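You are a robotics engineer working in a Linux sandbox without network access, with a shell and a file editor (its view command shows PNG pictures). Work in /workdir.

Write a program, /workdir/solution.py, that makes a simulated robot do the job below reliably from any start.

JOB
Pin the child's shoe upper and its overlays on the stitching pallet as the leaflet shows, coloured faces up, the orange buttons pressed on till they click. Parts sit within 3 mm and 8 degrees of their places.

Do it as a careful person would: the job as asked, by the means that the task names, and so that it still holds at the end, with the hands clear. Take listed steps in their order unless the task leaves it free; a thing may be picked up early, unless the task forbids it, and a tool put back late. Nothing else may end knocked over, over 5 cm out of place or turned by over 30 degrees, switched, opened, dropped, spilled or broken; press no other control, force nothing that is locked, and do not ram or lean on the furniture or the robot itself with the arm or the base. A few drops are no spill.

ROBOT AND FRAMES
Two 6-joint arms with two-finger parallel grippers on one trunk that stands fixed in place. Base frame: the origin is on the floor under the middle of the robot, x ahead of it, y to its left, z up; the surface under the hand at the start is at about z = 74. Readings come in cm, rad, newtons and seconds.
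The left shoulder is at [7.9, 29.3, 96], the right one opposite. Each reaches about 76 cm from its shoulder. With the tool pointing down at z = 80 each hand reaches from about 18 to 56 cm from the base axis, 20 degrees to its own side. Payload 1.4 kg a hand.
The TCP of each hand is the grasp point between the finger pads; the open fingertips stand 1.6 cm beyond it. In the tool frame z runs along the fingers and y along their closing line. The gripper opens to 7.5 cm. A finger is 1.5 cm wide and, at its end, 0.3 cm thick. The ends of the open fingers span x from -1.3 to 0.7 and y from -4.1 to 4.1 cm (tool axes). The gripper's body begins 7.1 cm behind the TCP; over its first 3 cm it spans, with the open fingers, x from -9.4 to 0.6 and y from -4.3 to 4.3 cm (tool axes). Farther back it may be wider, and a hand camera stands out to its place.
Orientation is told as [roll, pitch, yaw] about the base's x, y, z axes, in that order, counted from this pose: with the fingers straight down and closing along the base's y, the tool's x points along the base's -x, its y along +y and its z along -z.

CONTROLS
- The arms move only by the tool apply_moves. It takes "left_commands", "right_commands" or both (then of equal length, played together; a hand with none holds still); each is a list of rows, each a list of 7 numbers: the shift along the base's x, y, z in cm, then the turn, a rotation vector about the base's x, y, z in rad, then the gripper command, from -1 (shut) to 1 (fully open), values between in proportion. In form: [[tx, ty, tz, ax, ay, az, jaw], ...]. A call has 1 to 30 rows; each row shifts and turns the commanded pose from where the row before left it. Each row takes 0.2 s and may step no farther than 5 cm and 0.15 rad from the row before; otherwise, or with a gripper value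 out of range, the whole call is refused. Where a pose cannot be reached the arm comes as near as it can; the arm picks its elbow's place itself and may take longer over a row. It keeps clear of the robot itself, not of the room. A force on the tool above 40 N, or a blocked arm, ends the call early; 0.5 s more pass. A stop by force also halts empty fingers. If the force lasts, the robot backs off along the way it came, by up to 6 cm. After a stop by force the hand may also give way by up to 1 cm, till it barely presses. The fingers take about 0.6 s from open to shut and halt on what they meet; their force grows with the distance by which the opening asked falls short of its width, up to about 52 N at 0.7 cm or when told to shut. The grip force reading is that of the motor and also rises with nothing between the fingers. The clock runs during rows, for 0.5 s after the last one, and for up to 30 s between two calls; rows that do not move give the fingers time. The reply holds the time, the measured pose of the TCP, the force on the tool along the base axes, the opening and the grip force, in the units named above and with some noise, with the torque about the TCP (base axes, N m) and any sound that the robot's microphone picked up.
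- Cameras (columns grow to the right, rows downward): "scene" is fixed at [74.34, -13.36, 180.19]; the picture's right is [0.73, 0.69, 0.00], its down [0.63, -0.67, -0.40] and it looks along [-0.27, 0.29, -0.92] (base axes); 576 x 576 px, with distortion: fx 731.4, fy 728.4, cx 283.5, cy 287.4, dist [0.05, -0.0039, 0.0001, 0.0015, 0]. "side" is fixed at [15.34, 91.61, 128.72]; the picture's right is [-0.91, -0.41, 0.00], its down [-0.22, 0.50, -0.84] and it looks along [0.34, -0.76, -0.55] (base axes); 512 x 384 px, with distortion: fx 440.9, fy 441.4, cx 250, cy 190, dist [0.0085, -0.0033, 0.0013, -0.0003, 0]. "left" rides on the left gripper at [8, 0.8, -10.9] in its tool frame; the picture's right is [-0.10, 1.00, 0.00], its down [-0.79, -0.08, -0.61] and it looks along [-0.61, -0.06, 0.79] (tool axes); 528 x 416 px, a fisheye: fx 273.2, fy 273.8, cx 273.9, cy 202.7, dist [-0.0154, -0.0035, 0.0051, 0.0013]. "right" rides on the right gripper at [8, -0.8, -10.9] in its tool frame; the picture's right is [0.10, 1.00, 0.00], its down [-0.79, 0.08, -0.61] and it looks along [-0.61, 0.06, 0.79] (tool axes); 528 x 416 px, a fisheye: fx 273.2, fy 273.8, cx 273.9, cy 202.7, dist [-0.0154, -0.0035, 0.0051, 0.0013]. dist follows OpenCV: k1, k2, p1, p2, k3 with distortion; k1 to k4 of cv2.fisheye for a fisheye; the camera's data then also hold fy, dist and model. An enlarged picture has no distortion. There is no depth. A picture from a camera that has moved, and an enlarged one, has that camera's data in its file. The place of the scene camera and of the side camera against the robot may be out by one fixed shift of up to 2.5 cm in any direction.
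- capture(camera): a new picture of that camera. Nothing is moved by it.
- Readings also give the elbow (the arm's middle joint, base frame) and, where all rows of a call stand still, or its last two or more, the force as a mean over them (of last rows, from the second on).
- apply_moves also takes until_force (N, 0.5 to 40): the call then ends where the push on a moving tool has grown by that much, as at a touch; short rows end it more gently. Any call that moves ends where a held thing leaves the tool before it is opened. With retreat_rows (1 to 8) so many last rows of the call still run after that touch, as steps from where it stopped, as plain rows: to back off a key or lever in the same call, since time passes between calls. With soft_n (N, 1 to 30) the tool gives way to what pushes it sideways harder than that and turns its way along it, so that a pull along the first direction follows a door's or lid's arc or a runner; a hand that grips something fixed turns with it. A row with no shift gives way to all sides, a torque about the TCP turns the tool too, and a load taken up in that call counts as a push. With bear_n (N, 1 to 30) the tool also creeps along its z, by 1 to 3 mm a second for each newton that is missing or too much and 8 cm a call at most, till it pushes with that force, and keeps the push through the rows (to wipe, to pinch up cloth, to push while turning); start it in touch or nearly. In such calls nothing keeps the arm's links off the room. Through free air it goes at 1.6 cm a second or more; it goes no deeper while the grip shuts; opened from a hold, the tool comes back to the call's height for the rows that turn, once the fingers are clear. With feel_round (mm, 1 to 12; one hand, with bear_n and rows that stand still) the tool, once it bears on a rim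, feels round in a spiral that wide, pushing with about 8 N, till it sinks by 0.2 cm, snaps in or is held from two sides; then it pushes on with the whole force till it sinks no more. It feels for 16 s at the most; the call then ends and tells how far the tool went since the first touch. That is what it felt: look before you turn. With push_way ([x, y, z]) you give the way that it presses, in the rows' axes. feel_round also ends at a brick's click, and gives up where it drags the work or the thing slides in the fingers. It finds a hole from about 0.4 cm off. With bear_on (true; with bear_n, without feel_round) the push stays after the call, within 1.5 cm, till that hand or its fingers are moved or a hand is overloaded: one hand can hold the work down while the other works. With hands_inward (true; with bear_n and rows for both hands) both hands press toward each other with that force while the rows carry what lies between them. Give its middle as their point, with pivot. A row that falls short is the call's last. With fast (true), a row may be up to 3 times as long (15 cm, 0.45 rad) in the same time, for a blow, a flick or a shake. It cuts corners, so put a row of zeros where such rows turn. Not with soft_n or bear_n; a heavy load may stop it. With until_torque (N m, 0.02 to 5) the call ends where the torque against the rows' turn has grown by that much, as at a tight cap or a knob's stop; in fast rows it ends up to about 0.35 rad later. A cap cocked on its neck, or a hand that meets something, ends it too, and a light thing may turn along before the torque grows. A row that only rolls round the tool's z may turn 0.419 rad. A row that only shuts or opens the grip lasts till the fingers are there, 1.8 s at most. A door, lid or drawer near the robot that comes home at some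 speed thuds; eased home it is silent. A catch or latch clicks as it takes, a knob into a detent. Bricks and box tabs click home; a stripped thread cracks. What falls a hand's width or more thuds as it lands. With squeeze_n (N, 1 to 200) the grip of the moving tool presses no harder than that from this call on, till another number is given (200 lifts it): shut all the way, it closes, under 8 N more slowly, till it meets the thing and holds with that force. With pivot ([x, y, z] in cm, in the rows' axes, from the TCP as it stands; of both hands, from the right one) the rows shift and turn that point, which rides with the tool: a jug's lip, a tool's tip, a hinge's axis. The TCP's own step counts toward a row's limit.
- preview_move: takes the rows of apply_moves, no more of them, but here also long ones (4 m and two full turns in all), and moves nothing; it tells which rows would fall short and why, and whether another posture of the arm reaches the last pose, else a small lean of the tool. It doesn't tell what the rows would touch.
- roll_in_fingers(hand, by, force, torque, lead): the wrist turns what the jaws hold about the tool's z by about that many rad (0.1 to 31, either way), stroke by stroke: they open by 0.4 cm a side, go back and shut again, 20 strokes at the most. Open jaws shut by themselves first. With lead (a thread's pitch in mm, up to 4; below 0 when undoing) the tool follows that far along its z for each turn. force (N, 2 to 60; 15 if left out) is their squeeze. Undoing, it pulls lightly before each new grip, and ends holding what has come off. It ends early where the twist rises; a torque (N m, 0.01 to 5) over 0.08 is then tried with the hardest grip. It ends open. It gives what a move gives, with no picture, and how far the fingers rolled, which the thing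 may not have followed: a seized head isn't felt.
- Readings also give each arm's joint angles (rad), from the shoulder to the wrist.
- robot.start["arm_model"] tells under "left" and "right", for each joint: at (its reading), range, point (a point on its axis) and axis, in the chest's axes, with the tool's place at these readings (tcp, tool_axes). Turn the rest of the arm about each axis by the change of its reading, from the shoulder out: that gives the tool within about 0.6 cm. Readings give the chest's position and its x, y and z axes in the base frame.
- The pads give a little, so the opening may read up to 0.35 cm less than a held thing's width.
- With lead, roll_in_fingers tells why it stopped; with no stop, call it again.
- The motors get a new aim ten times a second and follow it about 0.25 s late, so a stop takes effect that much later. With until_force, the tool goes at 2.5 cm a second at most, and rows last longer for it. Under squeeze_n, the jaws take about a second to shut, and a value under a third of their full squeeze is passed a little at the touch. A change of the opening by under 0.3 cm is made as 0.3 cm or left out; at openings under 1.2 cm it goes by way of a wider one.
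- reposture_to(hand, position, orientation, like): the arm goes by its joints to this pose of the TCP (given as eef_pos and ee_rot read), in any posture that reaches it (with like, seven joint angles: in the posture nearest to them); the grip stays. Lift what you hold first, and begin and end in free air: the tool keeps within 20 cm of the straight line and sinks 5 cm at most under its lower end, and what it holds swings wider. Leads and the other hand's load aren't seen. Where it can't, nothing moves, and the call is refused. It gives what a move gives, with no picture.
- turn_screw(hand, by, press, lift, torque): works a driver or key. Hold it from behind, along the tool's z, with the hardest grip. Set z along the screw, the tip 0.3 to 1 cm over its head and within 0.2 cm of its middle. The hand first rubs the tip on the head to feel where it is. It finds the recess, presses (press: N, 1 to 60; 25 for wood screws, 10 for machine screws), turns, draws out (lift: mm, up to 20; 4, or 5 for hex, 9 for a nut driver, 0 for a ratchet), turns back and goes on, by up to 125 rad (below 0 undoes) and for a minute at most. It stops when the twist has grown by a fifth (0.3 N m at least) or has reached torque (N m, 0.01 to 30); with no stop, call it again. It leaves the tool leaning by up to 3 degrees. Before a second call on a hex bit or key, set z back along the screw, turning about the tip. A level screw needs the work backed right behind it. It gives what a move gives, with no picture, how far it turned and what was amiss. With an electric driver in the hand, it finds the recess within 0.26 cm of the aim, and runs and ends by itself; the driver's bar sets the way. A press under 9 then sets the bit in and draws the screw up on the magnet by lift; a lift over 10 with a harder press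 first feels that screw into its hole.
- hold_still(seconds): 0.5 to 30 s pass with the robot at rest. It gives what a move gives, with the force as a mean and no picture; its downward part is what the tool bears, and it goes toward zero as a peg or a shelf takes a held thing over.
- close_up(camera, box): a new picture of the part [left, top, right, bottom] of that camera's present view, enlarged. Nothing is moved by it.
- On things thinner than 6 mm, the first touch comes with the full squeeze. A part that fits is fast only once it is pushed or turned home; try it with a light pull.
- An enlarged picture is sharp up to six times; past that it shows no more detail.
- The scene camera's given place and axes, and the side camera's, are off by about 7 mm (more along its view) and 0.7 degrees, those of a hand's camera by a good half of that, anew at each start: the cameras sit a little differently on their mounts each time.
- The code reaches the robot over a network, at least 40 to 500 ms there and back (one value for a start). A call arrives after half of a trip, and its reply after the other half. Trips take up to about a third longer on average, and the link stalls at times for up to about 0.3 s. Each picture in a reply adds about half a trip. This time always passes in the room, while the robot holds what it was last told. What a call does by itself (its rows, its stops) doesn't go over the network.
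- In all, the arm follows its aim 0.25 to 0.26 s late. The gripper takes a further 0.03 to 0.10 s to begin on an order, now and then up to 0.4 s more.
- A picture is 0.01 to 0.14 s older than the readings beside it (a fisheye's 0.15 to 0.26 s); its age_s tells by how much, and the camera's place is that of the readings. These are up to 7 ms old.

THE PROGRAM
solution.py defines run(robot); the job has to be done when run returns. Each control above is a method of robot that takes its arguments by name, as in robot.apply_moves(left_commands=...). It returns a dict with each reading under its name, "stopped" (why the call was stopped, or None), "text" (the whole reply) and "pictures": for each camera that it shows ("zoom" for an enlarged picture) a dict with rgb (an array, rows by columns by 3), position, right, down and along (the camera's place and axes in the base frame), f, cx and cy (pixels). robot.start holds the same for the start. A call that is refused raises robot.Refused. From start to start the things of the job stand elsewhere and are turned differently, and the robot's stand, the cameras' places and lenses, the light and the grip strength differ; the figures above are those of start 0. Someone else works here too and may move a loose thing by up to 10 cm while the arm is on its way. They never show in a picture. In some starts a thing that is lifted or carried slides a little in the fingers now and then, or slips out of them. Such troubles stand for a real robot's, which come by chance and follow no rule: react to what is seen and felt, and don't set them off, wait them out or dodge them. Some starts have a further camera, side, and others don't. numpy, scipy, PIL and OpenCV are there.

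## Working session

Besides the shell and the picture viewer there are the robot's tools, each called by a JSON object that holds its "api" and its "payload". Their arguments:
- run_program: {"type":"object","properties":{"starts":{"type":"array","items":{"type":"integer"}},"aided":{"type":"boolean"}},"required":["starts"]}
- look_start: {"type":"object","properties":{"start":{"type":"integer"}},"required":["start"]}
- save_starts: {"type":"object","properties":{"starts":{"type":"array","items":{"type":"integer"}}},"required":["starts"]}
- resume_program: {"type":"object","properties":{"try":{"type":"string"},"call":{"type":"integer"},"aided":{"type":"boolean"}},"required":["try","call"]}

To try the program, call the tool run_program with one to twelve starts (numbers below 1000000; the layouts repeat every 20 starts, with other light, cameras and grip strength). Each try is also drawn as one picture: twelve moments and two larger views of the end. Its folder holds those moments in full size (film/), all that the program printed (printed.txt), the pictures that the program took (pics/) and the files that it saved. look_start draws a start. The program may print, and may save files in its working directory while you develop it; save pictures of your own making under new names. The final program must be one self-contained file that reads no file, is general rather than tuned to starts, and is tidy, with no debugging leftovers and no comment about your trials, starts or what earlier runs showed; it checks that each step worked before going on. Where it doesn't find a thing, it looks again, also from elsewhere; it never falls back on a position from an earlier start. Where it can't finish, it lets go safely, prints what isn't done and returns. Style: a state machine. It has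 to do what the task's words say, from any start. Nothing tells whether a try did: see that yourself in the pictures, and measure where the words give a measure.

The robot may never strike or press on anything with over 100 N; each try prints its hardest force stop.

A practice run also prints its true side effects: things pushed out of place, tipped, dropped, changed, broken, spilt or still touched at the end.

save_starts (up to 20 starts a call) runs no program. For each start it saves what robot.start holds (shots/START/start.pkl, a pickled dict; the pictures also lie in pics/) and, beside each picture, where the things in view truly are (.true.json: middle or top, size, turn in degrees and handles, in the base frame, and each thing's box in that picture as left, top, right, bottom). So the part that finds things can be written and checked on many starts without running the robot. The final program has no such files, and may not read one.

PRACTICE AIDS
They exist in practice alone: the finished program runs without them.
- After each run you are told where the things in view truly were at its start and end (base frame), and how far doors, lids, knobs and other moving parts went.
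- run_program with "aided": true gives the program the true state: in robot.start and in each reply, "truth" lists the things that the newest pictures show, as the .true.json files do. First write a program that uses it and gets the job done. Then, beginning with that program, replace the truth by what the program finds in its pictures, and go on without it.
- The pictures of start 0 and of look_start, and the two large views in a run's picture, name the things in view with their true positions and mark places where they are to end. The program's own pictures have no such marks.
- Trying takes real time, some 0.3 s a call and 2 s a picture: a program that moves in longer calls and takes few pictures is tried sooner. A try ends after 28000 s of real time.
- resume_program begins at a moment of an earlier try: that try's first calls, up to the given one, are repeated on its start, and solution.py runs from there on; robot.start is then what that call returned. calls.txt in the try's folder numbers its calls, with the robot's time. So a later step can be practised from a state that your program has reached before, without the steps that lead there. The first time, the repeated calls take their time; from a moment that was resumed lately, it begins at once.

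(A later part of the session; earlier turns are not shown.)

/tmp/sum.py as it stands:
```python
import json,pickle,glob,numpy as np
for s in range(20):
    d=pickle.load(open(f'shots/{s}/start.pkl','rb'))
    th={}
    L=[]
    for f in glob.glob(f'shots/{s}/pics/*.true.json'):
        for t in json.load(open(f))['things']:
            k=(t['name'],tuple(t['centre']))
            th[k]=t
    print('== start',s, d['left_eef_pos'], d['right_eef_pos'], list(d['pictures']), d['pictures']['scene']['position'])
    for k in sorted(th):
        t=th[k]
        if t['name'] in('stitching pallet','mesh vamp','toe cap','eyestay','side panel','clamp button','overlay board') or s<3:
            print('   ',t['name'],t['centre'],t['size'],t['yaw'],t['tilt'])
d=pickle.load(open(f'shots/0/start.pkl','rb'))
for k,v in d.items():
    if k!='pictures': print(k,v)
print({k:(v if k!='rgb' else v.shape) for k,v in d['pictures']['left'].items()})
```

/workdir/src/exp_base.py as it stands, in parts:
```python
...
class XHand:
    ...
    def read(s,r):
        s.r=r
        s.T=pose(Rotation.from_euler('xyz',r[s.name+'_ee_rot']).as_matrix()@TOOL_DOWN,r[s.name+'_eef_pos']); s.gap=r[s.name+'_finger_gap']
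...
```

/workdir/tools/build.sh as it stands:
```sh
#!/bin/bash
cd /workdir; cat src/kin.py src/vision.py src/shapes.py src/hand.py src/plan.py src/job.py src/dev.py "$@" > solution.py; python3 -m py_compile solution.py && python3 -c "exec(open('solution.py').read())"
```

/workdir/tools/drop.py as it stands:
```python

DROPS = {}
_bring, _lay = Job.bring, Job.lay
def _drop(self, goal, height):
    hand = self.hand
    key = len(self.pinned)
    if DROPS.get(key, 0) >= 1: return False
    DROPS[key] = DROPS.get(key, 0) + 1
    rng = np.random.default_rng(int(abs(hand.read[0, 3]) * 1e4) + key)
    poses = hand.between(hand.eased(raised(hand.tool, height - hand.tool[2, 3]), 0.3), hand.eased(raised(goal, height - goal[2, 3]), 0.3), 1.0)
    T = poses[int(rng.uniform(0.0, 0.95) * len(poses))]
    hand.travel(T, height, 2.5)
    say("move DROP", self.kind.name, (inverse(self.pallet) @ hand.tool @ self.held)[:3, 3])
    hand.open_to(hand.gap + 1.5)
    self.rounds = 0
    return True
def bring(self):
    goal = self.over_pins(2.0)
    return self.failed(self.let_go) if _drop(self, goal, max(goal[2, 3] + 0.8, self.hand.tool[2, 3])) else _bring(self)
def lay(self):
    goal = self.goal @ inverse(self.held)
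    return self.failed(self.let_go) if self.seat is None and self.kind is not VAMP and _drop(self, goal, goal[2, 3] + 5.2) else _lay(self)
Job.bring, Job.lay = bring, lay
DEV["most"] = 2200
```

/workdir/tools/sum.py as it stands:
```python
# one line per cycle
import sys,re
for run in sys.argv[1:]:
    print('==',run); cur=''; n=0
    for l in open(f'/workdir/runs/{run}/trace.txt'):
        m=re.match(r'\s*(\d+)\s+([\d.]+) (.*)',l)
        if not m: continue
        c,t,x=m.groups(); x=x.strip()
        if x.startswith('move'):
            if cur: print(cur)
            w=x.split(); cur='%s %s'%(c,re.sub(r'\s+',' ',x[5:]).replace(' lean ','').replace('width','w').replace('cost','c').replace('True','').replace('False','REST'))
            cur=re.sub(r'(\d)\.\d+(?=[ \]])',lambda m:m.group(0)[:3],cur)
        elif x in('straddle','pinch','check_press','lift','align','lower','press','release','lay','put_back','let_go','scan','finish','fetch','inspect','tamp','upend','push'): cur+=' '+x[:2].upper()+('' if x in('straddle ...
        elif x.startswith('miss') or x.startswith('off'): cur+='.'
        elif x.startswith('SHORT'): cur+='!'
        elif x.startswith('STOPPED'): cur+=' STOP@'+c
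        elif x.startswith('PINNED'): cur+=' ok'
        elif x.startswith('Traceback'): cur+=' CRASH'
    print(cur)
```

```bash
cd /workdir; python3 - <<'EOF'
s=open('tools/drop.py').read()
s=s.replace("    if DROPS.get(key, 0) >= 1: return False\n","    if not CHOSEN: CHOSEN.extend(np.random.default_rng(int(abs(self.robot.start['left_eef_pos'][0]) * 1e4 + abs(self.pallet[1, 3]) * 1e3)).choice(np.arange(1, 9), 2, False))\n    if DROPS.get(key, 0) >= 1 or key not in CHOSEN: return False\n").replace("DROPS = {}","DROPS, CHOSEN = {}, []").replace('2200','950')
open('tools/drop2.py','w').write(s)
EOF
tools/build.sh tools/drop2.py; tail -25 solution.py | cut -c1-150; cp -r src src_bak10
```

```text
DROPS, CHOSEN = {}, []
_bring, _lay = Job.bring, Job.lay
def _drop(self, goal, height):
    hand = self.hand
    key = len(self.pinned)
    if not CHOSEN: CHOSEN.extend(np.random.default_rng(int(abs(self.robot.start['left_eef_pos'][0]) * 1e4 + abs(self.pallet[1, 3]) * 1e3)).choice(np.a
    if DROPS.get(key, 0) >= 1 or key not in CHOSEN: return False
    DROPS[key] = DROPS.get(key, 0) + 1
    rng = np.random.default_rng(int(abs(hand.read[0, 3]) * 1e4) + key)
    poses = hand.between(hand.eased(raised(hand.tool, height - hand.tool[2, 3]), 0.3), hand.eased(raised(goal, height - goal[2, 3]), 0.3), 1.0)
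    T = poses[int(rng.uniform(0.0, 0.95) * len(poses))]
    hand.travel(T, height, 2.5)
    say("move DROP", self.kind.name, (inverse(self.pallet) @ hand.tool @ self.held)[:3, 3])
    hand.open_to(hand.gap + 1.5)
    self.rounds = 0
    return True
def bring(self):
    goal = self.over_pins(2.0)
    return self.failed(self.let_go) if _drop(self, goal, max(goal[2, 3] + 0.8, self.hand.tool[2, 3])) else _bring(self)
def lay(self):
    goal = self.goal @ inverse(self.held)
    return self.failed(self.let_go) if self.seat is None and self.kind is not VAMP and _drop(self, goal, goal[2, 3] + 5.2) else _lay(self)
Job.bring, Job.lay = bring, lay
DEV["most"] = 950
```

{"api": "run_program", "payload": {"starts": [260,261,263,265,266,268,269,270,274,276,277,278]}}

```text
start 260: the program ran to its end; ended at 971 s after 604 calls; force stops 0; side effects: none; picture: runs/028_start260/film.png
truly, at the start (base frame, cm): stitching pallet middle [46.2, 23.2, 75.2], turned -90.0 degrees; mesh vamp middle [49.4, 48.4, 75.9], turned -96.0 degrees; toe cap middle [58.6, -0.8, 75.7], turned -91.0 degrees; eyestay middle [45.3, -0.6, 75.7], turned -1.0 degrees; side panel middle [51.1, 3.7, 75.7], turned 89.0 degrees; eyestay middle [40.3, -0.5, 75.7], turned -1.0 degrees; side panel middle [50.9, -5.1, 75.7], turned -91.0 degrees; clamp button middle [36.3, 49.6, 74.6], turned 86.0 degrees; clamp button middle [33.6, 0.9, 74.6], turned -170.0 degrees; clamp button middle [32.4, 6.6, 74.6], turned -66.0 degrees; thumb screw middle [38.0, -41.8, 77.3], turned -90.0 degrees; last thimble middle [38.0, -36.2, 77.3], turned -90.0 degrees; parts block middle [38.0, -39.0, 76.1], turned -90.0 degrees; last forepart middle [45.5, -59.3, 76.2], turned -86.0 degrees;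 last stand middle [52.5, -39.0, 75.7], turned -180.0 degrees; last heel middle [40.5, -19.0, 77.0], turned -98.0 degrees
truly, at the end (base frame, cm): stitching pallet middle [46.2, 23.2, 75.2], turned -90.0 degrees; mesh vamp middle [46.7, 23.1, 75.2], turned -90.0 degrees; toe cap middle [40.4, 23.2, 75.5], turned -91.0 degrees; eyestay middle [49.5, 20.4, 75.5], turned 95.0 degrees; side panel middle [51.0, 29.8, 75.5], turned 98.0 degrees; eyestay middle [49.5, 26.0, 75.5], turned 86.0 degrees; side panel middle [51.0, 16.7, 75.5], turned -98.0 degrees; clamp button middle [39.0, 23.2, 76.3], turned -4.0 degrees; clamp button middle [50.8, 30.8, 76.3], turned -160.0 degrees; clamp button middle [50.8, 15.5, 76.3], turned 10.0 degrees; cleat middle [37.5, 68.4, 75.7], turned -90.0 degrees; thumb screw middle [38.0, -41.8, 77.3], turned -90.0 degrees; short stud middle [37.5, 73.6, 75.8], turned -90.0 degrees; short stud middle [42.5, 68.4, 75.8], turned -90.0 degrees; parts block middle [38.0, -39.0, 76.1], turned -90.0 degrees; last forepart middle [45.5, -59.3, 76.2], turned -86.0 degrees

start 261: the program ran to its end; ended at 1177 s after 736 calls; force stops 0; side effects: none; picture: runs/028_start261/film.png
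truly, at the start (base frame, cm): stitching pallet middle [53.6, 6.2, 75.2], turned -88.0 degrees; mesh vamp middle [49.8, 34.5, 75.9], turned -80.0 degrees; toe cap middle [60.5, -16.9, 75.7], turned -92.0 degrees; eyestay middle [47.3, -16.4, 75.7], turned -2.0 degrees; side panel middle [53.2, -12.2, 75.7], turned 88.0 degrees; eyestay middle [42.3, -16.2, 75.7], turned -2.0 degrees; side panel middle [52.9, -21.0, 75.7], turned -92.0 degrees; clamp button middle [38.1, 1.6, 74.6], turned 103.0 degrees; clamp button middle [37.8, -4.7, 74.6], turned -99.0 degrees; clamp button middle [35.9, 27.5, 74.6], turned 147.0 degrees; last heel middle [45.5, -34.0, 77.0], turned -98.0 degrees; overlay board middle [51.8, -16.5, 74.8], turned -92.0 degrees; instep block middle [59.3, -34.1, 75.3], turned -84.0 degrees; vamp rest middle [49.3, 34.4, 74.8], turned -80.0 degrees; last thimble middle [43.0, -51.2, 77.3], turned -90.0 degrees; parts block middle [43.0, -54.0, 76.1], turned -90.0 degrees
truly, at the end (base frame, cm): stitching pallet middle [52.6, 6.3, 75.2], turned -91.0 degrees; mesh vamp middle [53.1, 6.4, 75.2], turned -91.0 degrees; toe cap middle [46.9, 6.5, 75.5], turned -91.0 degrees; eyestay middle [55.8, 3.5, 75.5], turned -87.0 degrees; side panel middle [57.5, 12.8, 75.5], turned 97.0 degrees; eyestay middle [56.0, 9.1, 75.5], turned 85.0 degrees; side panel middle [57.2, -0.3, 75.5], turned -98.0 degrees; clamp button middle [57.4, 13.8, 76.3], turned 89.0 degrees; clamp button middle [57.0, -1.5, 76.3], turned -99.0 degrees; clamp button middle [45.4, 6.5, 76.3], turned 11.0 degrees; thumb screw middle [43.0, -56.8, 77.3], turned -90.0 degrees; cleat middle [42.5, 53.4, 75.7], turned -90.0 degrees; short stud middle [42.5, 58.6, 75.8], turned -90.0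 degrees; last thimble middle [43.0, -51.2, 77.3], turned -90.0 degrees; parts block middle [43.0, -54.0, 76.1], turned -90.0 degrees; short stud middle [47.5, 53.4, 75.8], turned -90.0 degrees

start 263: the program ran to its end; ended at 754 s after 464 calls; force stops 0; side effects: none; picture: runs/028_start263/film.png
truly, at the start (base frame, cm): stitching pallet middle [52.4, 15.6, 75.2], turned -88.0 degrees; mesh vamp middle [56.6, 44.1, 75.9], turned -105.0 degrees; toe cap middle [60.4, -7.7, 75.7], turned -89.0 degrees; eyestay middle [47.1, -7.8, 75.7], turned 1.0 degrees; side panel middle [52.8, -3.4, 75.7], turned 91.0 degrees; eyestay middle [42.1, -7.9, 75.7], turned 1.0 degrees; side panel middle [52.9, -12.2, 75.7], turned -89.0 degrees; clamp button middle [41.4, 41.8, 74.6], turned 87.0 degrees; clamp button middle [58.1, 31.3, 74.6], turned -86.0 degrees; clamp button middle [34.6, 7.2, 74.6], turned -7.0 degrees; thumb screw middle [43.0, -46.8, 77.3], turned -90.0 degrees; last thimble middle [43.0, -41.2, 77.3], turned -90.0 degrees; parts block middle [43.0, -44.0, 76.1], turned -90.0 degrees; last heel middle [45.5, -24.0, 77.0], turned -98.0 degrees; overlay board middle [51.6, -7.8, 74.8], turned -89.0 degrees; last stand middle [57.5, -44.0, 75.7], turned -180.0 degrees
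truly, at the end (base frame, cm): stitching pallet middle [52.4, 15.6, 75.2], turned -88.0 degrees; mesh vamp middle [52.9, 15.7, 75.2], turned -88.0 degrees; toe cap middle [46.5, 15.5, 75.5], turned -88.0 degrees; eyestay middle [51.7, 1.6, 74.9], turned 45.0 degrees; side panel middle [52.7, 0.2, 75.0], turned -93.0 degrees; eyestay middle [55.6, 18.6, 75.5], turned 88.0 degrees; side panel middle [52.8, -12.2, 75.7], turned -89.0 degrees; clamp button middle [41.4, 41.8, 74.6], turned 87.0 degrees; clamp button middle [58.1, 31.3, 74.6], turned -86.0 degrees; clamp button middle [34.6, 7.2, 74.6], turned -7.0 degrees; thumb screw middle [43.0, -46.8, 77.3], turned -90.0 degrees; cleat middle [42.5, 63.4, 75.7], turned -90.0 degrees; parts block middle [43.0, -44.0, 76.1], turned -90.0 degrees; last thimble middle [43.0, -41.2, 77.3], turned -90.0 degrees; short stud middle [47.5, 63.4, 75.8], turned -90.0 degrees
Not done: the eyestay is not pinned.
Not done: the side panel is not pinned.
Not done: the side panel is not pinned.
Not done: the button is not pinned.
Not done: the button is not pinned.
Not done: the button is not pinned.

start 265: the program ran to its end; ended at 1251 s after 721 calls; force stops 0; side effects: none; picture: runs/028_start265/film.png
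truly, at the start (base frame, cm): stitching pallet middle [41.2, 22.9, 75.2], turned -89.0 degrees; mesh vamp middle [44.5, 47.8, 75.9], turned -95.0 degrees; toe cap middle [57.1, -2.8, 75.7], turned -85.0 degrees; eyestay middle [43.9, -4.0, 75.7], turned 5.0 degrees; side panel middle [49.2, 0.9, 75.7], turned 95.0 degrees; eyestay middle [39.0, -4.5, 75.7], turned 5.0 degrees; side panel middle [50.0, -7.9, 75.7], turned -85.0 degrees; clamp button middle [29.1, 45.8, 74.6], turned -125.0 degrees; clamp button middle [24.5, 40.6, 74.6], turned -105.0 degrees; clamp button middle [29.7, -7.1, 74.6], turned -78.0 degrees; thumb screw middle [33.0, -41.8, 77.3], turned -90.0 degrees; last thimble middle [33.0, -36.2, 77.3], turned -90.0 degrees; parts block middle [33.0, -39.0, 76.1], turned -90.0 degrees; last stand middle [47.5, -39.0, 75.7], turned -180.0 degrees; last heel middle [35.5, -19.0, 77.0], turned -98.0 degrees; last forepart middle [40.5, -59.2, 76.2], turned -86.0 degrees
truly, at the end (base frame, cm): stitching pallet middle [41.5, 23.2, 75.2], turned -88.0 degrees; mesh vamp middle [42.0, 23.3, 75.2], turned -88.0 degrees; toe cap middle [35.8, 23.1, 75.5], turned -88.0 degrees; eyestay middle [44.7, 26.1, 75.5], turned 88.0 degrees; side panel middle [49.2, 0.9, 75.7], turned 95.0 degrees; eyestay middle [45.7, 17.3, 76.1], turned -134.0 degrees; side panel middle [50.1, -7.9, 75.7], turned -85.0 degrees; clamp button middle [29.1, 45.8, 74.6], turned -125.0 degrees; clamp button middle [24.5, 40.6, 74.6], turned -105.0 degrees; clamp button middle [29.7, -7.1, 74.6], turned -78.0 degrees; cleat middle [32.5, 68.4, 75.7], turned -90.0 degrees; thumb screw middle [33.0, -41.8, 77.3], turned -90.0 degrees; short stud middle [32.5, 73.6, 75.8],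 turned -90.0 degrees; parts block middle [33.0, -39.0, 76.1], turned -90.0 degrees; short stud middle [37.5, 68.4, 75.8], turned -90.0 degrees; last thimble middle [33.0, -36.2, 77.3], turned -90.0 degrees
Not done: the eyestay is not pinned.
Not done: the side panel is not pinned.
Not done: the side panel is not pinned.
Not done: the button is not pinned.
Not done: the button is not pinned.
Not done: the button is not pinned.

start 266: the program ran to its end; ended at 1265 s after 724 calls; force stops 0; side effects: none; picture: runs/028_start266/film.png
truly, at the start (base frame, cm): stitching pallet middle [43.6, 10.9, 75.2], turned -89.0 degrees; mesh vamp middle [36.2, 37.6, 75.9], turned -92.0 degrees; toe cap middle [55.5, -12.7, 75.7], turned -85.0 degrees; eyestay middle [42.3, -13.8, 75.7], turned 5.0 degrees; side panel middle [47.6, -9.0, 75.7], turned 95.0 degrees; eyestay middle [37.3, -14.3, 75.7], turned 5.0 degrees; side panel middle [48.3, -17.7, 75.7], turned -85.0 degrees; clamp button middle [27.4, 19.2, 74.6], turned 126.0 degrees; clamp button middle [25.3, -5.3, 74.6], turned -2.0 degrees; clamp button middle [59.0, 7.8, 74.6], turned -18.0 degrees; last heel middle [35.5, -29.0, 77.0], turned -98.0 degrees; overlay board middle [46.8, -13.5, 74.8], turned -85.0 degrees; instep block middle [49.3, -29.1, 75.3], turned -84.0 degrees; vamp rest middle [35.7, 37.6, 74.8], turned -92.0 degrees; last thimble middle [33.0, -46.2, 77.3], turned -90.0 degrees; parts block middle [33.0, -49.0, 76.1], turned -90.0 degrees
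truly, at the end (base frame, cm): stitching pallet middle [43.7, 10.9, 75.2], turned -89.0 degrees; mesh vamp middle [44.1, 10.9, 75.2], turned -89.0 degrees; toe cap middle [37.8, 10.7, 75.5], turned -89.0 degrees; eyestay middle [47.0, 8.2, 75.5], turned 95.0 degrees; side panel middle [48.2, 17.6, 75.5], turned 99.0 degrees; eyestay middle [46.8, 13.8, 75.5], turned 88.0 degrees; side panel middle [48.6, 4.5, 75.5], turned -97.0 degrees; clamp button middle [36.5, 10.7, 76.3], turned -64.0 degrees; clamp button middle [48.1, 18.6, 76.3], turned -13.0 degrees; clamp button middle [48.5, 3.3, 76.3], turned -86.0 degrees; thumb screw middle [33.0, -51.8, 77.3], turned -90.0 degrees; last thimble middle [33.0, -46.2, 77.3], turned -90.0 degrees; cleat middle [32.5, 58.4, 75.7], turned -90.0 degrees; parts block middle [33.0, -49.0, 76.1], turned -90.0 degrees; short stud middle [37.5, 58.4, 75.8], turned -90.0 degrees; vamp rest middle [35.7, 37.7, 74.8], turned -92.0 degrees

start 268: the program ran to its end; ended at 925 s after 654 calls; force stops 0; side effects: none; picture: runs/028_start268/film.png
truly, at the start (base frame, cm): stitching pallet middle [48.6, 20.6, 75.2], turned -89.0 degrees; mesh vamp middle [38.6, 49.3, 75.9], turned -106.0 degrees; toe cap middle [58.2, -2.0, 75.7], turned -90.0 degrees; eyestay middle [45.0, -2.0, 75.7], turned 0.0 degrees; side panel middle [50.7, 2.4, 75.7], turned 90.0 degrees; eyestay middle [40.0, -2.0, 75.7], turned 0.0 degrees; side panel middle [50.7, -6.4, 75.7], turned -90.0 degrees; clamp button middle [57.9, 42.6, 74.6], turned -1.0 degrees; clamp button middle [32.4, 33.8, 74.6], turned 124.0 degrees; clamp button middle [54.0, 39.8, 74.6], turned 71.0 degrees; thumb screw middle [38.0, -41.8,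 77.3], turned -90.0 degrees; last thimble middle [38.0, -36.2, 77.3], turned -90.0 degrees; parts block middle [38.0, -39.0, 76.1], turned -90.0 degrees; last forepart middle [45.5, -59.2, 76.2], turned -86.0 degrees; last stand middle [52.5, -39.0, 75.7], turned -180.0 degrees; vamp rest middle [38.1, 49.4, 74.8], turned -106.0 degrees
truly, at the end (base frame, cm): stitching pallet middle [48.7, 20.6, 75.2], turned -89.0 degrees; mesh vamp middle [49.2, 20.7, 75.2], turned -89.0 degrees; toe cap middle [42.9, 20.5, 75.5], turned -89.0 degrees; eyestay middle [52.1, 18.0, 75.5], turned 95.0 degrees; side panel middle [53.4, 27.4, 75.5], turned 99.0 degrees; eyestay middle [52.0, 23.5, 75.5], turned 88.0 degrees; side panel middle [53.6, 14.2, 75.5], turned -97.0 degrees; clamp button middle [53.5, 13.1, 76.3], turned -48.0 degrees; clamp button middle [41.5, 20.4, 76.3], turned 113.0 degrees; clamp button middle [53.1, 28.3, 76.3], turned 26.0 degrees; cleat middle [37.5, 68.4, 75.7], turned -90.0 degrees; vamp rest middle [38.1, 49.4, 74.8], turned -106.0 degrees; thumb screw middle [38.0, -41.8, 77.3], turned -90.0 degrees; short stud middle [37.5, 73.6, 75.8], turned -90.0 degrees; parts block middle [38.0, -39.0, 76.1], turned -90.0 degrees; last thimble middle [38.0, -36.2, 77.3], turned -90.0 degrees

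start 269: the program ran to its end; ended at 934 s after 614 calls; force stops 0; side effects: none; picture: runs/028_start269/film.png
truly, at the start (base frame, cm): stitching pallet middle [44.0, 6.0, 75.2], turned -89.0 degrees; mesh vamp middle [41.2, 31.0, 75.9], turned -83.0 degrees; toe cap middle [49.4, -19.1, 75.7], turned -87.0 degrees; eyestay middle [36.1, -19.7, 75.7], turned 3.0 degrees; side panel middle [41.6, -15.1, 75.7], turned 93.0 degrees; eyestay middle [31.1, -19.9, 75.7], turned 3.0 degrees; side panel middle [42.0, -23.9, 75.7], turned -87.0 degrees; clamp button middle [55.7, 21.4, 74.6], turned -13.0 degrees; clamp button middle [26.8, 21.8, 74.6], turned -107.0 degrees; clamp button middle [28.7, -4.7, 74.6], turned -115.0 degrees; overlay board middle [40.6, -19.5, 74.8], turned -87.0 degrees; last heel middle [35.5, -34.0, 77.0], turned -98.0 degrees; instep block middle [49.3, -34.1, 75.3], turned -84.0 degrees; vamp rest middle [40.7, 31.0, 74.8], turned -83.0 degrees; last thimble middle [33.0, -51.2, 77.3], turned -90.0 degrees; leaflet middle [71.1, 5.4, 87.3], turned -94.0 degrees
truly, at the end (base frame, cm): stitching pallet middle [44.0, 6.0, 75.2], turned -89.0 degrees; mesh vamp middle [44.6, 6.1, 75.2], turned -89.0 degrees; toe cap middle [38.2, 6.0, 75.5], turned -89.0 degrees; eyestay middle [47.4, 3.3, 75.5], turned -85.0 degrees; side panel middle [48.8, 12.7, 75.5], turned 99.0 degrees; eyestay middle [47.2, 8.9, 75.5], turned 87.0 degrees; side panel middle [48.9, -0.5, 75.5], turned -97.0 degrees; clamp button middle [48.5, 13.7, 76.3], turned -65.0 degrees; clamp button middle [48.7, -1.6, 76.3], turned -132.0 degrees; clamp button middle [36.8, 5.9, 76.3], turned -130.0 degrees; thumb screw middle [33.0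, -56.8, 77.3], turned -90.0 degrees; last thimble middle [33.0, -51.2, 77.3], turned -90.0 degrees; parts block middle [33.0, -54.0, 76.1], turned -90.0 degrees; cleat middle [42.5, 53.4, 75.7], turned -90.0 degrees; last heel middle [35.5, -34.0, 77.0], turned -98.0 degrees; stud block middle [42.5, 56.0, 74.7], turned -90.0 degrees

start 270: the program ran to its end; ended at 1157 s after 608 calls; force stops 0; side effects: none; picture: runs/028_start270/film.png
truly, at the start (base frame, cm): stitching pallet middle [45.8, 11.0, 75.2], turned -91.0 degrees; mesh vamp middle [47.3, 40.5, 75.9], turned -95.0 degrees; toe cap middle [61.6, -11.4, 75.7], turned -84.0 degrees; eyestay middle [48.4, -12.7, 75.7], turned 6.0 degrees; side panel middle [53.6, -7.8, 75.7], turned 96.0 degrees; eyestay middle [43.4, -13.2, 75.7], turned 6.0 degrees; side panel middle [54.5, -16.5, 75.7], turned -84.0 degrees; clamp button middle [35.3, 26.5, 74.6], turned 23.0 degrees; clamp button middle [33.1, 36.7, 74.6], turned -45.0 degrees; clamp button middle [32.7, -16.0, 74.6], turned -56.0 degrees; last heel middle [40.5, -29.0, 77.0], turned -98.0 degrees; overlay board middle [52.9, -12.3, 74.8], turned -84.0 degrees; vamp rest middle [46.8, 40.6, 74.8], turned -95.0 degrees; instep block middle [54.3, -29.1, 75.3], turned -84.0 degrees; last thimble middle [38.0, -46.2, 77.3], turned -90.0 degrees; leaflet middle [73.1, 20.4, 87.3], turned -88.0 degrees
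truly, at the end (base frame, cm): stitching pallet middle [45.8, 11.0, 75.2], turned -91.0 degrees; mesh vamp middle [46.3, 11.0, 75.2], turned -91.0 degrees; toe cap middle [39.9, 11.0, 75.5], turned -90.0 degrees; eyestay middle [49.1, 8.2, 75.5], turned -87.0 degrees; side panel middle [53.6, -7.8, 75.7], turned 96.0 degrees; eyestay middle [50.0, 4.1, 76.1], turned -120.0 degrees; side panel middle [54.5, -16.5, 75.7], turned -84.0 degrees; clamp button middle [35.3, 26.5, 74.6], turned 23.0 degrees; clamp button middle [33.1, 36.7, 74.6], turned -45.0 degrees; clamp button middle [32.7, -16.0, 74.6], turned -56.0 degrees; cleat middle [37.5, 58.4, 75.7], turned -90.0 degrees; thumb screw middle [38.0, -51.8, 77.3], turned -90.0 degrees; short stud middle [37.5, 63.6, 75.8], turned -90.0 degrees; last thimble middle [38.0, -46.2, 77.3], turned -90.0 degrees; parts block middle [38.0, -49.0, 76.1], turned -90.0 degrees; short stud middle [42.5, 58.4, 75.8], turned -90.0 degrees
Not done: the eyestay is not pinned.
Not done: the side panel is not pinned.
Not done: the side panel is not pinned.
Not done: the button is not pinned.
Not done: the button is not pinned.
Not done: the button is not pinned.

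start 274: the program ran to its end; ended at 1274 s after 697 calls; force stops 0; side effects: none; picture: runs/028_start274/film.png
truly, at the start (base frame, cm): stitching pallet middle [48.3, 11.6, 75.2], turned -91.0 degrees; mesh vamp middle [47.9, 38.3, 75.9], turned -63.0 degrees; toe cap middle [53.6, -11.4, 75.7], turned -91.0 degrees; eyestay middle [40.4, -11.3, 75.7], turned -1.0 degrees; side panel middle [46.1, -7.0, 75.7], turned 89.0 degrees; eyestay middle [35.4, -11.2, 75.7], turned -1.0 degrees; side panel middle [46.0, -15.8, 75.7], turned -91.0 degrees; clamp button middle [32.5, 11.8, 74.6], turned 67.0 degrees; clamp button middle [26.0, 5.0, 74.6], turned 34.0 degrees; clamp button middle [26.7, 30.0, 74.6], turned 4.0 degrees; last heel middle [35.5, -29.0, 77.0], turned -98.0 degrees; overlay board middle [44.9, -11.3, 74.8], turned -91.0 degrees; instep block middle [49.3, -29.1, 75.3], turned -84.0 degrees; last thimble middle [33.0, -46.2, 77.3], turned -90.0 degrees; vamp rest middle [47.5, 38.1, 74.8], turned -63.0 degrees; parts block middle [33.0, -49.0, 76.1], turned -90.0 degrees
truly, at the end (base frame, cm): stitching pallet middle [48.3, 11.6, 75.2], turned -91.0 degrees; mesh vamp middle [48.7, 11.5, 75.2], turned -91.0 degrees; toe cap middle [42.5, 11.6, 75.5], turned -91.0 degrees; eyestay middle [51.9, 7.2, 75.5], turned -87.0 degrees; side panel middle [46.1, -7.0, 75.7], turned 89.0 degrees; eyestay middle [51.7, 14.3, 75.5], turned 85.0 degrees; side panel middle [46.0, -15.8, 75.7], turned -91.0 degrees; clamp button middle [32.5, 11.8, 74.6], turned 67.0 degrees; clamp button middle [26.0, 5.0, 74.6], turned 34.0 degrees; clamp button middle [26.7, 30.0, 74.6], turned 4.0 degrees; thumb screw middle [33.0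, -51.8, 77.3], turned -90.0 degrees; cleat middle [32.5, 58.4, 75.7], turned -90.0 degrees; short stud middle [32.5, 63.6, 75.8], turned -90.0 degrees; parts block middle [33.0, -49.0, 76.1], turned -90.0 degrees; last thimble middle [33.0, -46.2, 77.3], turned -90.0 degrees; short stud middle [37.5, 58.4, 75.8], turned -90.0 degrees
align was stopped: stopped in row 6 (left hand): the held thing left the tool; the commanded pose is now the measured one
Not done: the eyestay is not pinned.
Not done: the side panel is not pinned.
Not done: the side panel is not pinned.
Not done: the button is not pinned.
Not done: the button is not pinned.
Not done: the button is not pinned.

start 276: the program ran to its end; ended at 1215 s after 742 calls; force stops 0; side effects: none; picture: runs/028_start276/film.png
truly, at the start (base frame, cm): stitching pallet middle [53.4, 11.3, 75.2], turned -92.0 degrees; mesh vamp middle [46.3, 39.2, 75.9], turned -74.0 degrees; toe cap middle [59.8, -12.1, 75.7], turned -85.0 degrees; eyestay middle [46.6, -13.3, 75.7], turned 5.0 degrees; side panel middle [51.9, -8.4, 75.7], turned 95.0 degrees; eyestay middle [41.6, -13.8, 75.7], turned 5.0 degrees; side panel middle [52.7, -17.2, 75.7], turned -85.0 degrees; clamp button middle [37.3, 19.1, 74.6], turned 85.0 degrees; clamp button middle [36.9, 9.6, 74.6], turned 173.0 degrees; clamp button middle [38.5, 23.5, 74.6], turned 11.0 degrees; last heel middle [45.5, -29.0, 77.0], turned -98.0 degrees; overlay board middle [51.1, -12.9, 74.8], turned -85.0 degrees; cleat middle [42.5, 58.4, 75.7], turned -90.0 degrees; vamp rest middle [45.8, 39.1, 74.8], turned -74.0 degrees; short stud middle [42.5, 63.6, 75.8], turned -90.0 degrees; short stud middle [47.5, 58.4, 75.8], turned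 -90.0 degrees
truly, at the end (base frame, cm): stitching pallet middle [53.4, 11.3, 75.2], turned -92.0 degrees; mesh vamp middle [54.0, 11.3, 75.2], turned -92.0 degrees; toe cap middle [47.7, 11.4, 75.5], turned -92.0 degrees; eyestay middle [56.6, 8.4, 75.5], turned 92.0 degrees; side panel middle [58.1, 4.6, 75.5], turned -100.0 degrees; eyestay middle [56.9, 14.0, 75.5], turned 84.0 degrees; side panel middle [58.6, 17.6, 75.5], turned 96.0 degrees; clamp button middle [46.2, 11.5, 76.3], turned 40.0 degrees; clamp button middle [58.4, 18.7, 76.3], turned -147.0 degrees; clamp button middle [56.2, 7.1, 76.2], turned 22.0 degrees; thumb screw middle [43.0, -51.8, 77.3], turned -90.0 degrees; cleat middle [42.5, 58.4, 75.7], turned -90.0 degrees; last thimble middle [43.0, -46.2, 77.3], turned -90.0 degrees; parts block middle [43.0, -49.0, 76.1], turned -90.0 degrees; short stud middle [47.5, 58.4, 75.8], turned -90.0 degrees; vamp rest middle [45.8, 39.1, 74.8], turned -74.0 degrees
Not done: the button is not pinned.

start 277: the program ran to its end; ended at 779 s after 439 calls; force stops 0; side effects: none; picture: runs/028_start277/film.png
truly, at the start (base frame, cm): stitching pallet middle [54.0, 7.0, 75.2], turned -90.0 degrees; mesh vamp middle [55.5, 35.6, 75.9], turned -83.0 degrees; toe cap middle [62.1, -15.2, 75.7], turned -83.0 degrees; eyestay middle [48.9, -16.7, 75.7], turned 7.0 degrees; side panel middle [54.1, -11.7, 75.7], turned 97.0 degrees; eyestay middle [44.0, -17.3, 75.7], turned 7.0 degrees; side panel middle [55.1, -20.4, 75.7], turned -83.0 degrees; clamp button middle [37.5, 10.9, 74.6], turned -39.0 degrees; clamp button middle [36.9, 22.6, 74.6], turned 85.0 degrees; clamp button middle [69.4, -1.8, 74.6],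 turned 66.0 degrees; thumb screw middle [43.0, -56.8, 77.3], turned -90.0 degrees; last thimble middle [43.0, -51.2, 77.3], turned -90.0 degrees; parts block middle [43.0, -54.0, 76.1], turned -90.0 degrees; last heel middle [45.5, -34.0, 77.0], turned -98.0 degrees; last stand middle [57.5, -54.0, 75.7], turned -180.0 degrees; last forepart middle [50.5, -74.3, 76.2], turned -86.0 degrees
truly, at the end (base frame, cm): stitching pallet middle [54.0, 7.0, 75.2], turned -90.0 degrees; mesh vamp middle [54.5, 7.0, 75.2], turned -90.0 degrees; toe cap middle [48.2, 7.0, 75.5], turned -90.0 degrees; eyestay middle [48.9, -14.9, 74.6], turned 6.0 degrees; side panel middle [55.7, -11.3, 75.7], turned 96.0 degrees; eyestay middle [48.3, -16.3, 74.9], turned -171.0 degrees; side panel middle [56.6, -20.1, 75.7], turned -84.0 degrees; clamp button middle [37.5, 10.9, 74.6], turned -39.0 degrees; clamp button middle [36.9, 22.6, 74.6], turned 85.0 degrees; clamp button middle [69.4, -1.8, 74.6], turned 66.0 degrees; thumb screw middle [43.0, -56.8, 77.3], turned -90.0 degrees; short stud middle [42.5, 58.6, 75.8], turned -90.0 degrees; cleat middle [42.5, 53.4, 75.7], turned -90.0 degrees; last thimble middle [43.0, -51.2, 77.3], turned -90.0 degrees; parts block middle [43.0, -54.0, 76.1], turned -90.0 degrees; cleat middle [47.5, 58.6, 75.7], turned -90.0 degrees
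Not done: the eyestay is not pinned.
Not done: the eyestay is not pinned.
Not done: the side panel is not pinned.
Not done: the side panel is not pinned.
Not done: the button is not pinned.
Not done: the button is not pinned.
Not done: the button is not pinned.

start 278: the program ran to its end; ended at 1076 s after 632 calls; force stops 0; side effects: none; picture: runs/028_start278/film.png
truly, at the start (base frame, cm): stitching pallet middle [41.0, 21.9, 75.2], turned -87.0 degrees; mesh vamp middle [44.6, 49.7, 75.9], turned -90.0 degrees; toe cap middle [55.6, -3.4, 75.7], turned -93.0 degrees; eyestay middle [42.4, -2.7, 75.7], turned -3.0 degrees; side panel middle [48.3, 1.4, 75.7], turned 87.0 degrees; eyestay middle [37.4, -2.4, 75.7], turned -3.0 degrees; side panel middle [47.8, -7.4, 75.7], turned -93.0 degrees; clamp button middle [31.7, 43.0, 74.6], turned 64.0 degrees; clamp button middle [29.1, 50.1, 74.6], turned -66.0 degrees; clamp button middle [28.8, 1.2, 74.6], turned -91.0 degrees; thumb screw middle [33.0, -41.8, 77.3], turned -90.0 degrees; last thimble middle [33.0, -36.2, 77.3], turned -90.0 degrees; parts block middle [33.0, -39.0, 76.1], turned -90.0 degrees; last stand middle [47.5, -39.0, 75.7], turned -180.0 degrees; last heel middle [35.5, -19.0, 77.0], turned -98.0 degrees; last forepart middle [40.5, -59.2, 76.2], turned -86.0 degrees
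truly, at the end (base frame, cm): stitching pallet middle [41.0, 21.9, 75.2], turned -87.0 degrees; mesh vamp middle [41.5, 21.9, 75.2], turned -87.0 degrees; toe cap middle [35.2, 21.5, 75.5], turned -87.0 degrees; eyestay middle [44.5, 19.3, 75.5], turned 97.0 degrees; side panel middle [45.4, 28.8, 75.5], turned 101.0 degrees; eyestay middle [44.1, 24.9, 75.5], turned 89.0 degrees; side panel middle [46.2, 15.6, 75.5], turned -95.0 degrees; clamp button middle [46.1, 14.5, 76.3], turned -71.0 degrees; clamp button middle [33.8, 21.4, 76.3], turned -106.0 degrees; clamp button middle [45.2, 29.8, 76.3], turned -101.0 degrees; cleat middle [32.5, 68.4, 75.7], turned -90.0 degrees; thumb screw middle [33.0, -41.8, 77.3], turned -90.0 degrees; short stud middle [32.5, 73.6, 75.8], turned -90.0 degrees; short stud middle [37.5, 68.4, 75.8], turned -90.0 degrees; parts block middle [33.0, -39.0, 76.1], turned -90.0 degrees; last forepart middle [40.5, -59.2, 76.2], turned -86.0 degrees
```

```bash
cd /workdir; for r in runs/028_*; do python3 tools/sum.py $(basename $r) | grep -vE "^[0-9]+ [a-z ]+ (left|right)[0-9]+ w [0-9.]+ c [0-9.]+ \[[^]]*\] -> \[[^]]*\] +(REST )?ST\.{1,3} PI LI (AL\.{1,6} LO\.\. (PRE )?RE ok|LAY LET)$" | cut -c1-130; done
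```

```text
== 028_start260
227 side panel left20 w 4.2 c 2.3 [52.2 3.9] -> [51.8 30.1]  ST. PI LI
251 DROP side panel [9.8 6.7 4.9] LET
368 button left10 w 2.0 c 1.5 [34.7 1.1 ] -> [39.8 23.5]  ST LET
387 button left10 w 2.0 c 1.5 [37.1 49.8] -> [39.8 23.5]  ST. PI LI
411 DROP button [-23.6 -8.5 5.7] LET
544 button left10 w 2.0 c 1.9 [32.0 -6.7] -> [51.7 31.2]  ST. PI LI AL... LO.. PRE RE ok FIN
== 028_start261
198 eyestay right36 w 1.8 c 9.8 [ 46.2 -16.5] -> [56.3 3.2]  ST. PI LI AL... LO.. AL... LO.. RE ok
272 side panel right36 w 4.2 c 9.5 [ 51.5 -21.4] -> [57.3 -0.3]  ST. PI LI
292 DROP side panel [10.4 5.1 4.4] LET
394 side panel left36 w 4.2 c 17.1 [57.1 -4.0] -> [57.9 -0.5 ]  ST... PI LI LET
438 side panel right36 w 4.2 c 9.2 [56.5 -5.0] -> [55.9 -0.5] 
638 button right28 w 2.0 c 6.2 [36.5 -5.0] -> [55.7 -1.6]  ST. PI LI
660 DROP button [ 9.6 -8.5 5.4] LET
670 button right28 w 2.0 c 6.1 [42.4 -3.5 ] -> [55.7 -1.6]  ST. PI LI AL... LO.. PRE RE ok FIN
== 028_start263
196 eyestay left28 w 1.8 c 5.8 [47.1 -5.8] -> [56. 14.9]  ST.. PI LI
221 DROP eyestay [13.7 -1.0 4.6] LET SCA SCA SCA SCA FIN
== 028_start265
73 toe cap right36 w 3.2 c 11.6 [55.1 -2.1] -> [33.5 23.8]  ST.. PI LI
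102 DROP toe cap [7.5 1.6 4.8] LET
162 eyestay left10 w 1.8 c 1.9 [38.2 -3.2] -> [44.0 26.8 ]  ST.. PI LI
187 DROP eyestay [5.4 4.1 4.5] LET
249 eyestay left10 w 1.8 c 4.6 [44.9 17.5] -> [44.1 21.1] 
255 eyestay left10 w 1.8 c 19.5 [44.8 18.1] -> [44.1 21.1]  ST..... PI LET
328 eyestay left0 w 1.8 c 25.8 [45.0 18.0] -> [25.4 10.4] REST
334 eyestay left20 w 1.8 c 19.9 [45.1 18.4 ] -> [44.2 21.2]  ST..... LET
397 eyestay right0 w 1.8 c 25.8 [45.2 18.5 ] -> [28.5 0.5] REST
404 eyestay right10 w 1.8 c 24.3 [45.1 18.2] -> [24.9 0. ] REST ST... PI LET SCA
470 eyestay left20 w 1.8 c 23.7 [45.8 18.4] -> [44.2 21.2]  SCA
490 eyestay left20 w 1.8 c 22.6 [45.2 16.4 ] -> [27.9 1.9] REST
497 eyestay left28 w 1.8 c 5.9 [46.7 18.9] -> [44.2 21.2]  SCA
517 eyestay right0 w 1.8 c 16.3 [45.3 16.5] -> [25. 0.] REST
526 eyestay left0 w 1.8 c 25.7 [45.1 18.0] -> [25.4 7. ] REST ST..... PI LET SCA SCA FIN
== 028_start266
235 side panel left28 w 4.2 c 4.3 [49.1 -9.1] -> [50.1 17.5]  ST. PI LI AL... LO.. AL.. LO.. RE ok
437 button left10 w 2.0 c 1.7 [29.3 19.2] -> [38.2 10.6]  ST.. PI LI
468 DROP button [ -3.7 -11.7 5.9] LET
480 button left10 w 2.0 c 1.5 [33.7 14.8] -> [38.2 10.6] 
548 button left28 w 2.0 c 3.6 [60.5 7.9] -> [50.3 3.2]  ST. PI LI
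571 DROP button [ 5.5 10.5 5.3] LET
582 button left20 w 2.0 c 2.8 [55.9 5.0] -> [50.1 3.2] 
586 button left40 w 2.0 c 3.2 [56.2 5.6] -> [28.5 17.2] REST SCA
652 button right40 w 2.0 c 3.4 [55.5 3.7] -> [ 30.0 -14.2] REST
657 button left20 w 2.0 c 2.9 [55.8 5. ] -> [50.3 3.2]  ST. PI LI AL... LO.. PRE RE ok FIN
== 028_start268
183 eyestay left20 w 1.8 c 2.2 [46.9 -2.8] -> [53.9 17.1]  ST. PI LI
209 DROP eyestay [6.7 2.0 4.6] LET
220 eyestay left10 w 1.8 c 2.1 [52.7 13.2] -> [53.9 17.1] 
283 side panel left20 w 4.2 c 2.4 [52.8 1.4] -> [55.1 26.5]  ST. PI LI AL... LO.. AL.. LO.. RE ok
530 button left20 w 2.0 c 2.9 [59.3 41.9] -> [55.3 12.3]  ST.. PI LI
555 DROP button [-20.2 9.6 5.2] LET
564 button left20 w 2.0 c 2.9 [58.9 40.2] -> [55.4 12.3]  ST. PI LI AL... LO.. AL.. LO.. PRE RE ok FIN
== 028_start269
175 eyestay left28 w 1.8 c 3.4 [ 31.2 -19.2] -> [47.9 9.6]  ST.. PI LI
203 DROP eyestay [14.8 -3.4 4.7] LET
371 button left10 w 2.0 c 1.9 [27.4 22.7] -> [37.3 6.8] 
452 button left20 w 2.0 c 2.3 [56.7 21.9] -> [49.2 14.5]  ST. PI LI
472 DROP button [-9.8 6.7 5.5] LET
548 button right20 w 2.0 c 2.6 [25.3 17.8] -> [49.3 -0.7]  ST. PI LI AL... LO.. PRE RE ok FIN
== 028_start270
147 eyestay left28 w 1.8 c 4.0 [ 45.1 -15.2] -> [51.1 11.7]  ST. PI LI
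170 DROP eyestay [5.9 4.7 4.8] LET
179 eyestay right28 w 1.8 c 6.0 [ 50.1 -14.8] -> [51.1 6.1]  ST. PI LI AL... LO.. RE ok SCA
275 eyestay left20 w 1.8 c 20.7 [53.1 1.8] -> [51.1 11.7]  SCA SCA
403 eyestay left28 w 1.8 c 10.5 [53.2 1.9] -> [51.1 11.7]  SCA SCA
529 eyestay left20 w 1.8 c 22.9 [53.4 1.9] -> [51.1 11.7]  SCA FIN
== 028_start274
134 toe cap right28 w 3.1 c 4.3 [53.7 -9.0] -> [42.5 14.0]  ST. PI LI
154 DROP toe cap [ 7.7 -1.7 4.6] LET
166 toe cap left10 w 3.1 c 1.9 [47.9 6.3] -> [42.5 14.0] 
279 eyestay left28 w 1.8 c 3.5 [41.9 -9.0] -> [53.0 11.2 ]  ST. PI LI AL.! STOP@306 LET
314 eyestay right10 w 1.8 c 24.8 [53.2 10.6 ] -> [29.0 -2.4] REST
321 eyestay right36 w 1.8 c 23.2 [53.3 10.6] -> [53.1 11.2]  ST..... LET
390 eyestay right10 w 1.8 c 24.8 [53.3 10.6] -> [29.0 -2.4] REST
398 eyestay right20 w 1.8 c 24.9 [53.4 10.6] -> [32.5 5.5] REST ST..... LET
470 eyestay right10 w 1.8 c 24.8 [53.2 10.5] -> [29.0 -2.4] REST
477 eyestay right20 w 1.8 c 24.4 [53.3 10.5] -> [32.5 5.5 ] REST ST.. PI LET SCA SCA SCA FIN
== 028_start276
195 eyestay left36 w 1.8 c 8.3 [ 45.0 -12.0] -> [54.9 9.3]  ST.. PI LET
292 side panel right20 w 4.2 c 11.6 [ 51.4 -16.1] -> [35.2 -0.0] REST ST. PI LI LAY
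310 DROP side panel [18.8 -8.8 4.5 ] LET
590 button left36 w 2.0 c 7.8 [36.9 24.6] -> [56.3 4.6]  ST. PI LI
611 DROP button [3.7 3.0 5.3] LET
623 button left36 w 2.0 c 7.8 [54.9 8.1] -> [56.3 4.6] 
627 button left40 w 2.0 c 3.3 [54.3 8.7] -> [36.3 27.2] REST
632 button left36 w 2.0 c 8.1 [54.8 8.2] -> [56.3 4.6] 
636 button left40 w 2.0 c 3.4 [54.2 9.0] -> [36.3 27.2] REST
640 button left36 w 2.0 c 8.1 [54.8 8.3 ] -> [56.3 4.6] 
644 button left40 w 2.0 c 3.4 [54.2 9.0] -> [36.3 27.2] REST
648 button left36 w 2.0 c 8.1 [54.8 8.2] -> [56.3 4.6] 
652 button left40 w 2.0 c 3.4 [54.3 9.0] -> [36.3 27.2] REST
657 button left36 w 2.0 c 8.1 [54.8 8.3] -> [56.3 4.6] 
662 button left40 w 2.0 c 3.4 [54.2 9.0] -> [36.3 27.2] REST
666 button left36 w 2.0 c 8.1 [54.8 8.2] -> [56.3 4.6] 
671 button left40 w 2.0 c 3.4 [54.2 9.0] -> [36.3 27.2] REST
675 button left36 w 2.0 c 8.1 [54.8 8.3 ] -> [56.3 4.6] 
679 button left40 w 2.0 c 3.4 [54.2 9.0] -> [36.3 27.2] REST
683 button left36 w 2.0 c 8.1 [54.8 8.2] -> [56.3 4.6] 
688 button left40 w 2.0 c 3.4 [54.2 9. ] -> [36.3 27.2] REST
692 button left36 w 2.0 c 8.1 [54.8 8.2] -> [56.3 4.6] 
697 button left40 w 2.0 c 3.4 [54.2 9.0] -> [36.3 27.2] REST
701 button left36 w 2.0 c 8.1 [54.8 8.2] -> [56.3 4.6] 
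706 button left40 w 2.0 c 3.4 [54.2 9.0] -> [36.3 27.2] REST
710 button left36 w 2.0 c 8.1 [54.8 8.2] -> [56.3 4.6] 
714 button left40 w 2.0 c 3.4 [54.2 9.0] -> [36.3 27.2] REST
718 button left36 w 2.0 c 8.1 [54.8 8.3] -> [56.3 4.6] 
722 button left40 w 2.0 c 3.4 [54.2 9.0] -> [36.3 27.2] REST
726 button left36 w 2.0 c 8.1 [54.8 8.3] -> [56.3 4.6] 
731 button left40 w 2.0 c 3.4 [54.2 9.0] -> [36.3 27.2] REST
735 button left36 w 2.0 c 8.1 [54.8 8.3 ] -> [56.3 4.6]  FIN
== 028_start277
146 eyestay right10 w 1.8 c 11.9 [ 48.0 -17.1] -> [35. -8.] REST ST. PI LI LAY
167 DROP eyestay [22.5 -7.6 4.7] LET
178 eyestay right0 w 1.8 c 11.9 [ 45.9 -15.5] -> [36.5 -3. ] REST ST.. LET
202 eyestay right28 w 1.8 c 19.8 [ 46.2 -15.5] -> [36. 0.5] REST ST.. PI LET SCA SCA SCA FIN
== 028_start278
130 eyestay left10 w 1.8 c 1.6 [37.2 -3.2] -> [44.3 24.4 ]  ST. PI LI
154 DROP eyestay [12.6 0.7 4.7] LET
216 eyestay left10 w 1.8 c 4.5 [42.5 8.6] -> [44.3 24.4 ] 
378 button left10 w 2.0 c 1.5 [29.1 49.5] -> [33.7 20.8]  ST. PI LI AL... LO.. AL... LO.. PRE RE ok
541 button left10 w 2.0 c 1.9 [31.7 42.4 ] -> [46.0 13.8]  ST. PI LI
560 DROP button [-16.3 -2.3 5.5] LET
571 button left10 w 2.0 c 1.8 [37.6 37.2] -> [46.3 14.0]  ST. PI LI AL... LO.. PRE RE ok FIN
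```

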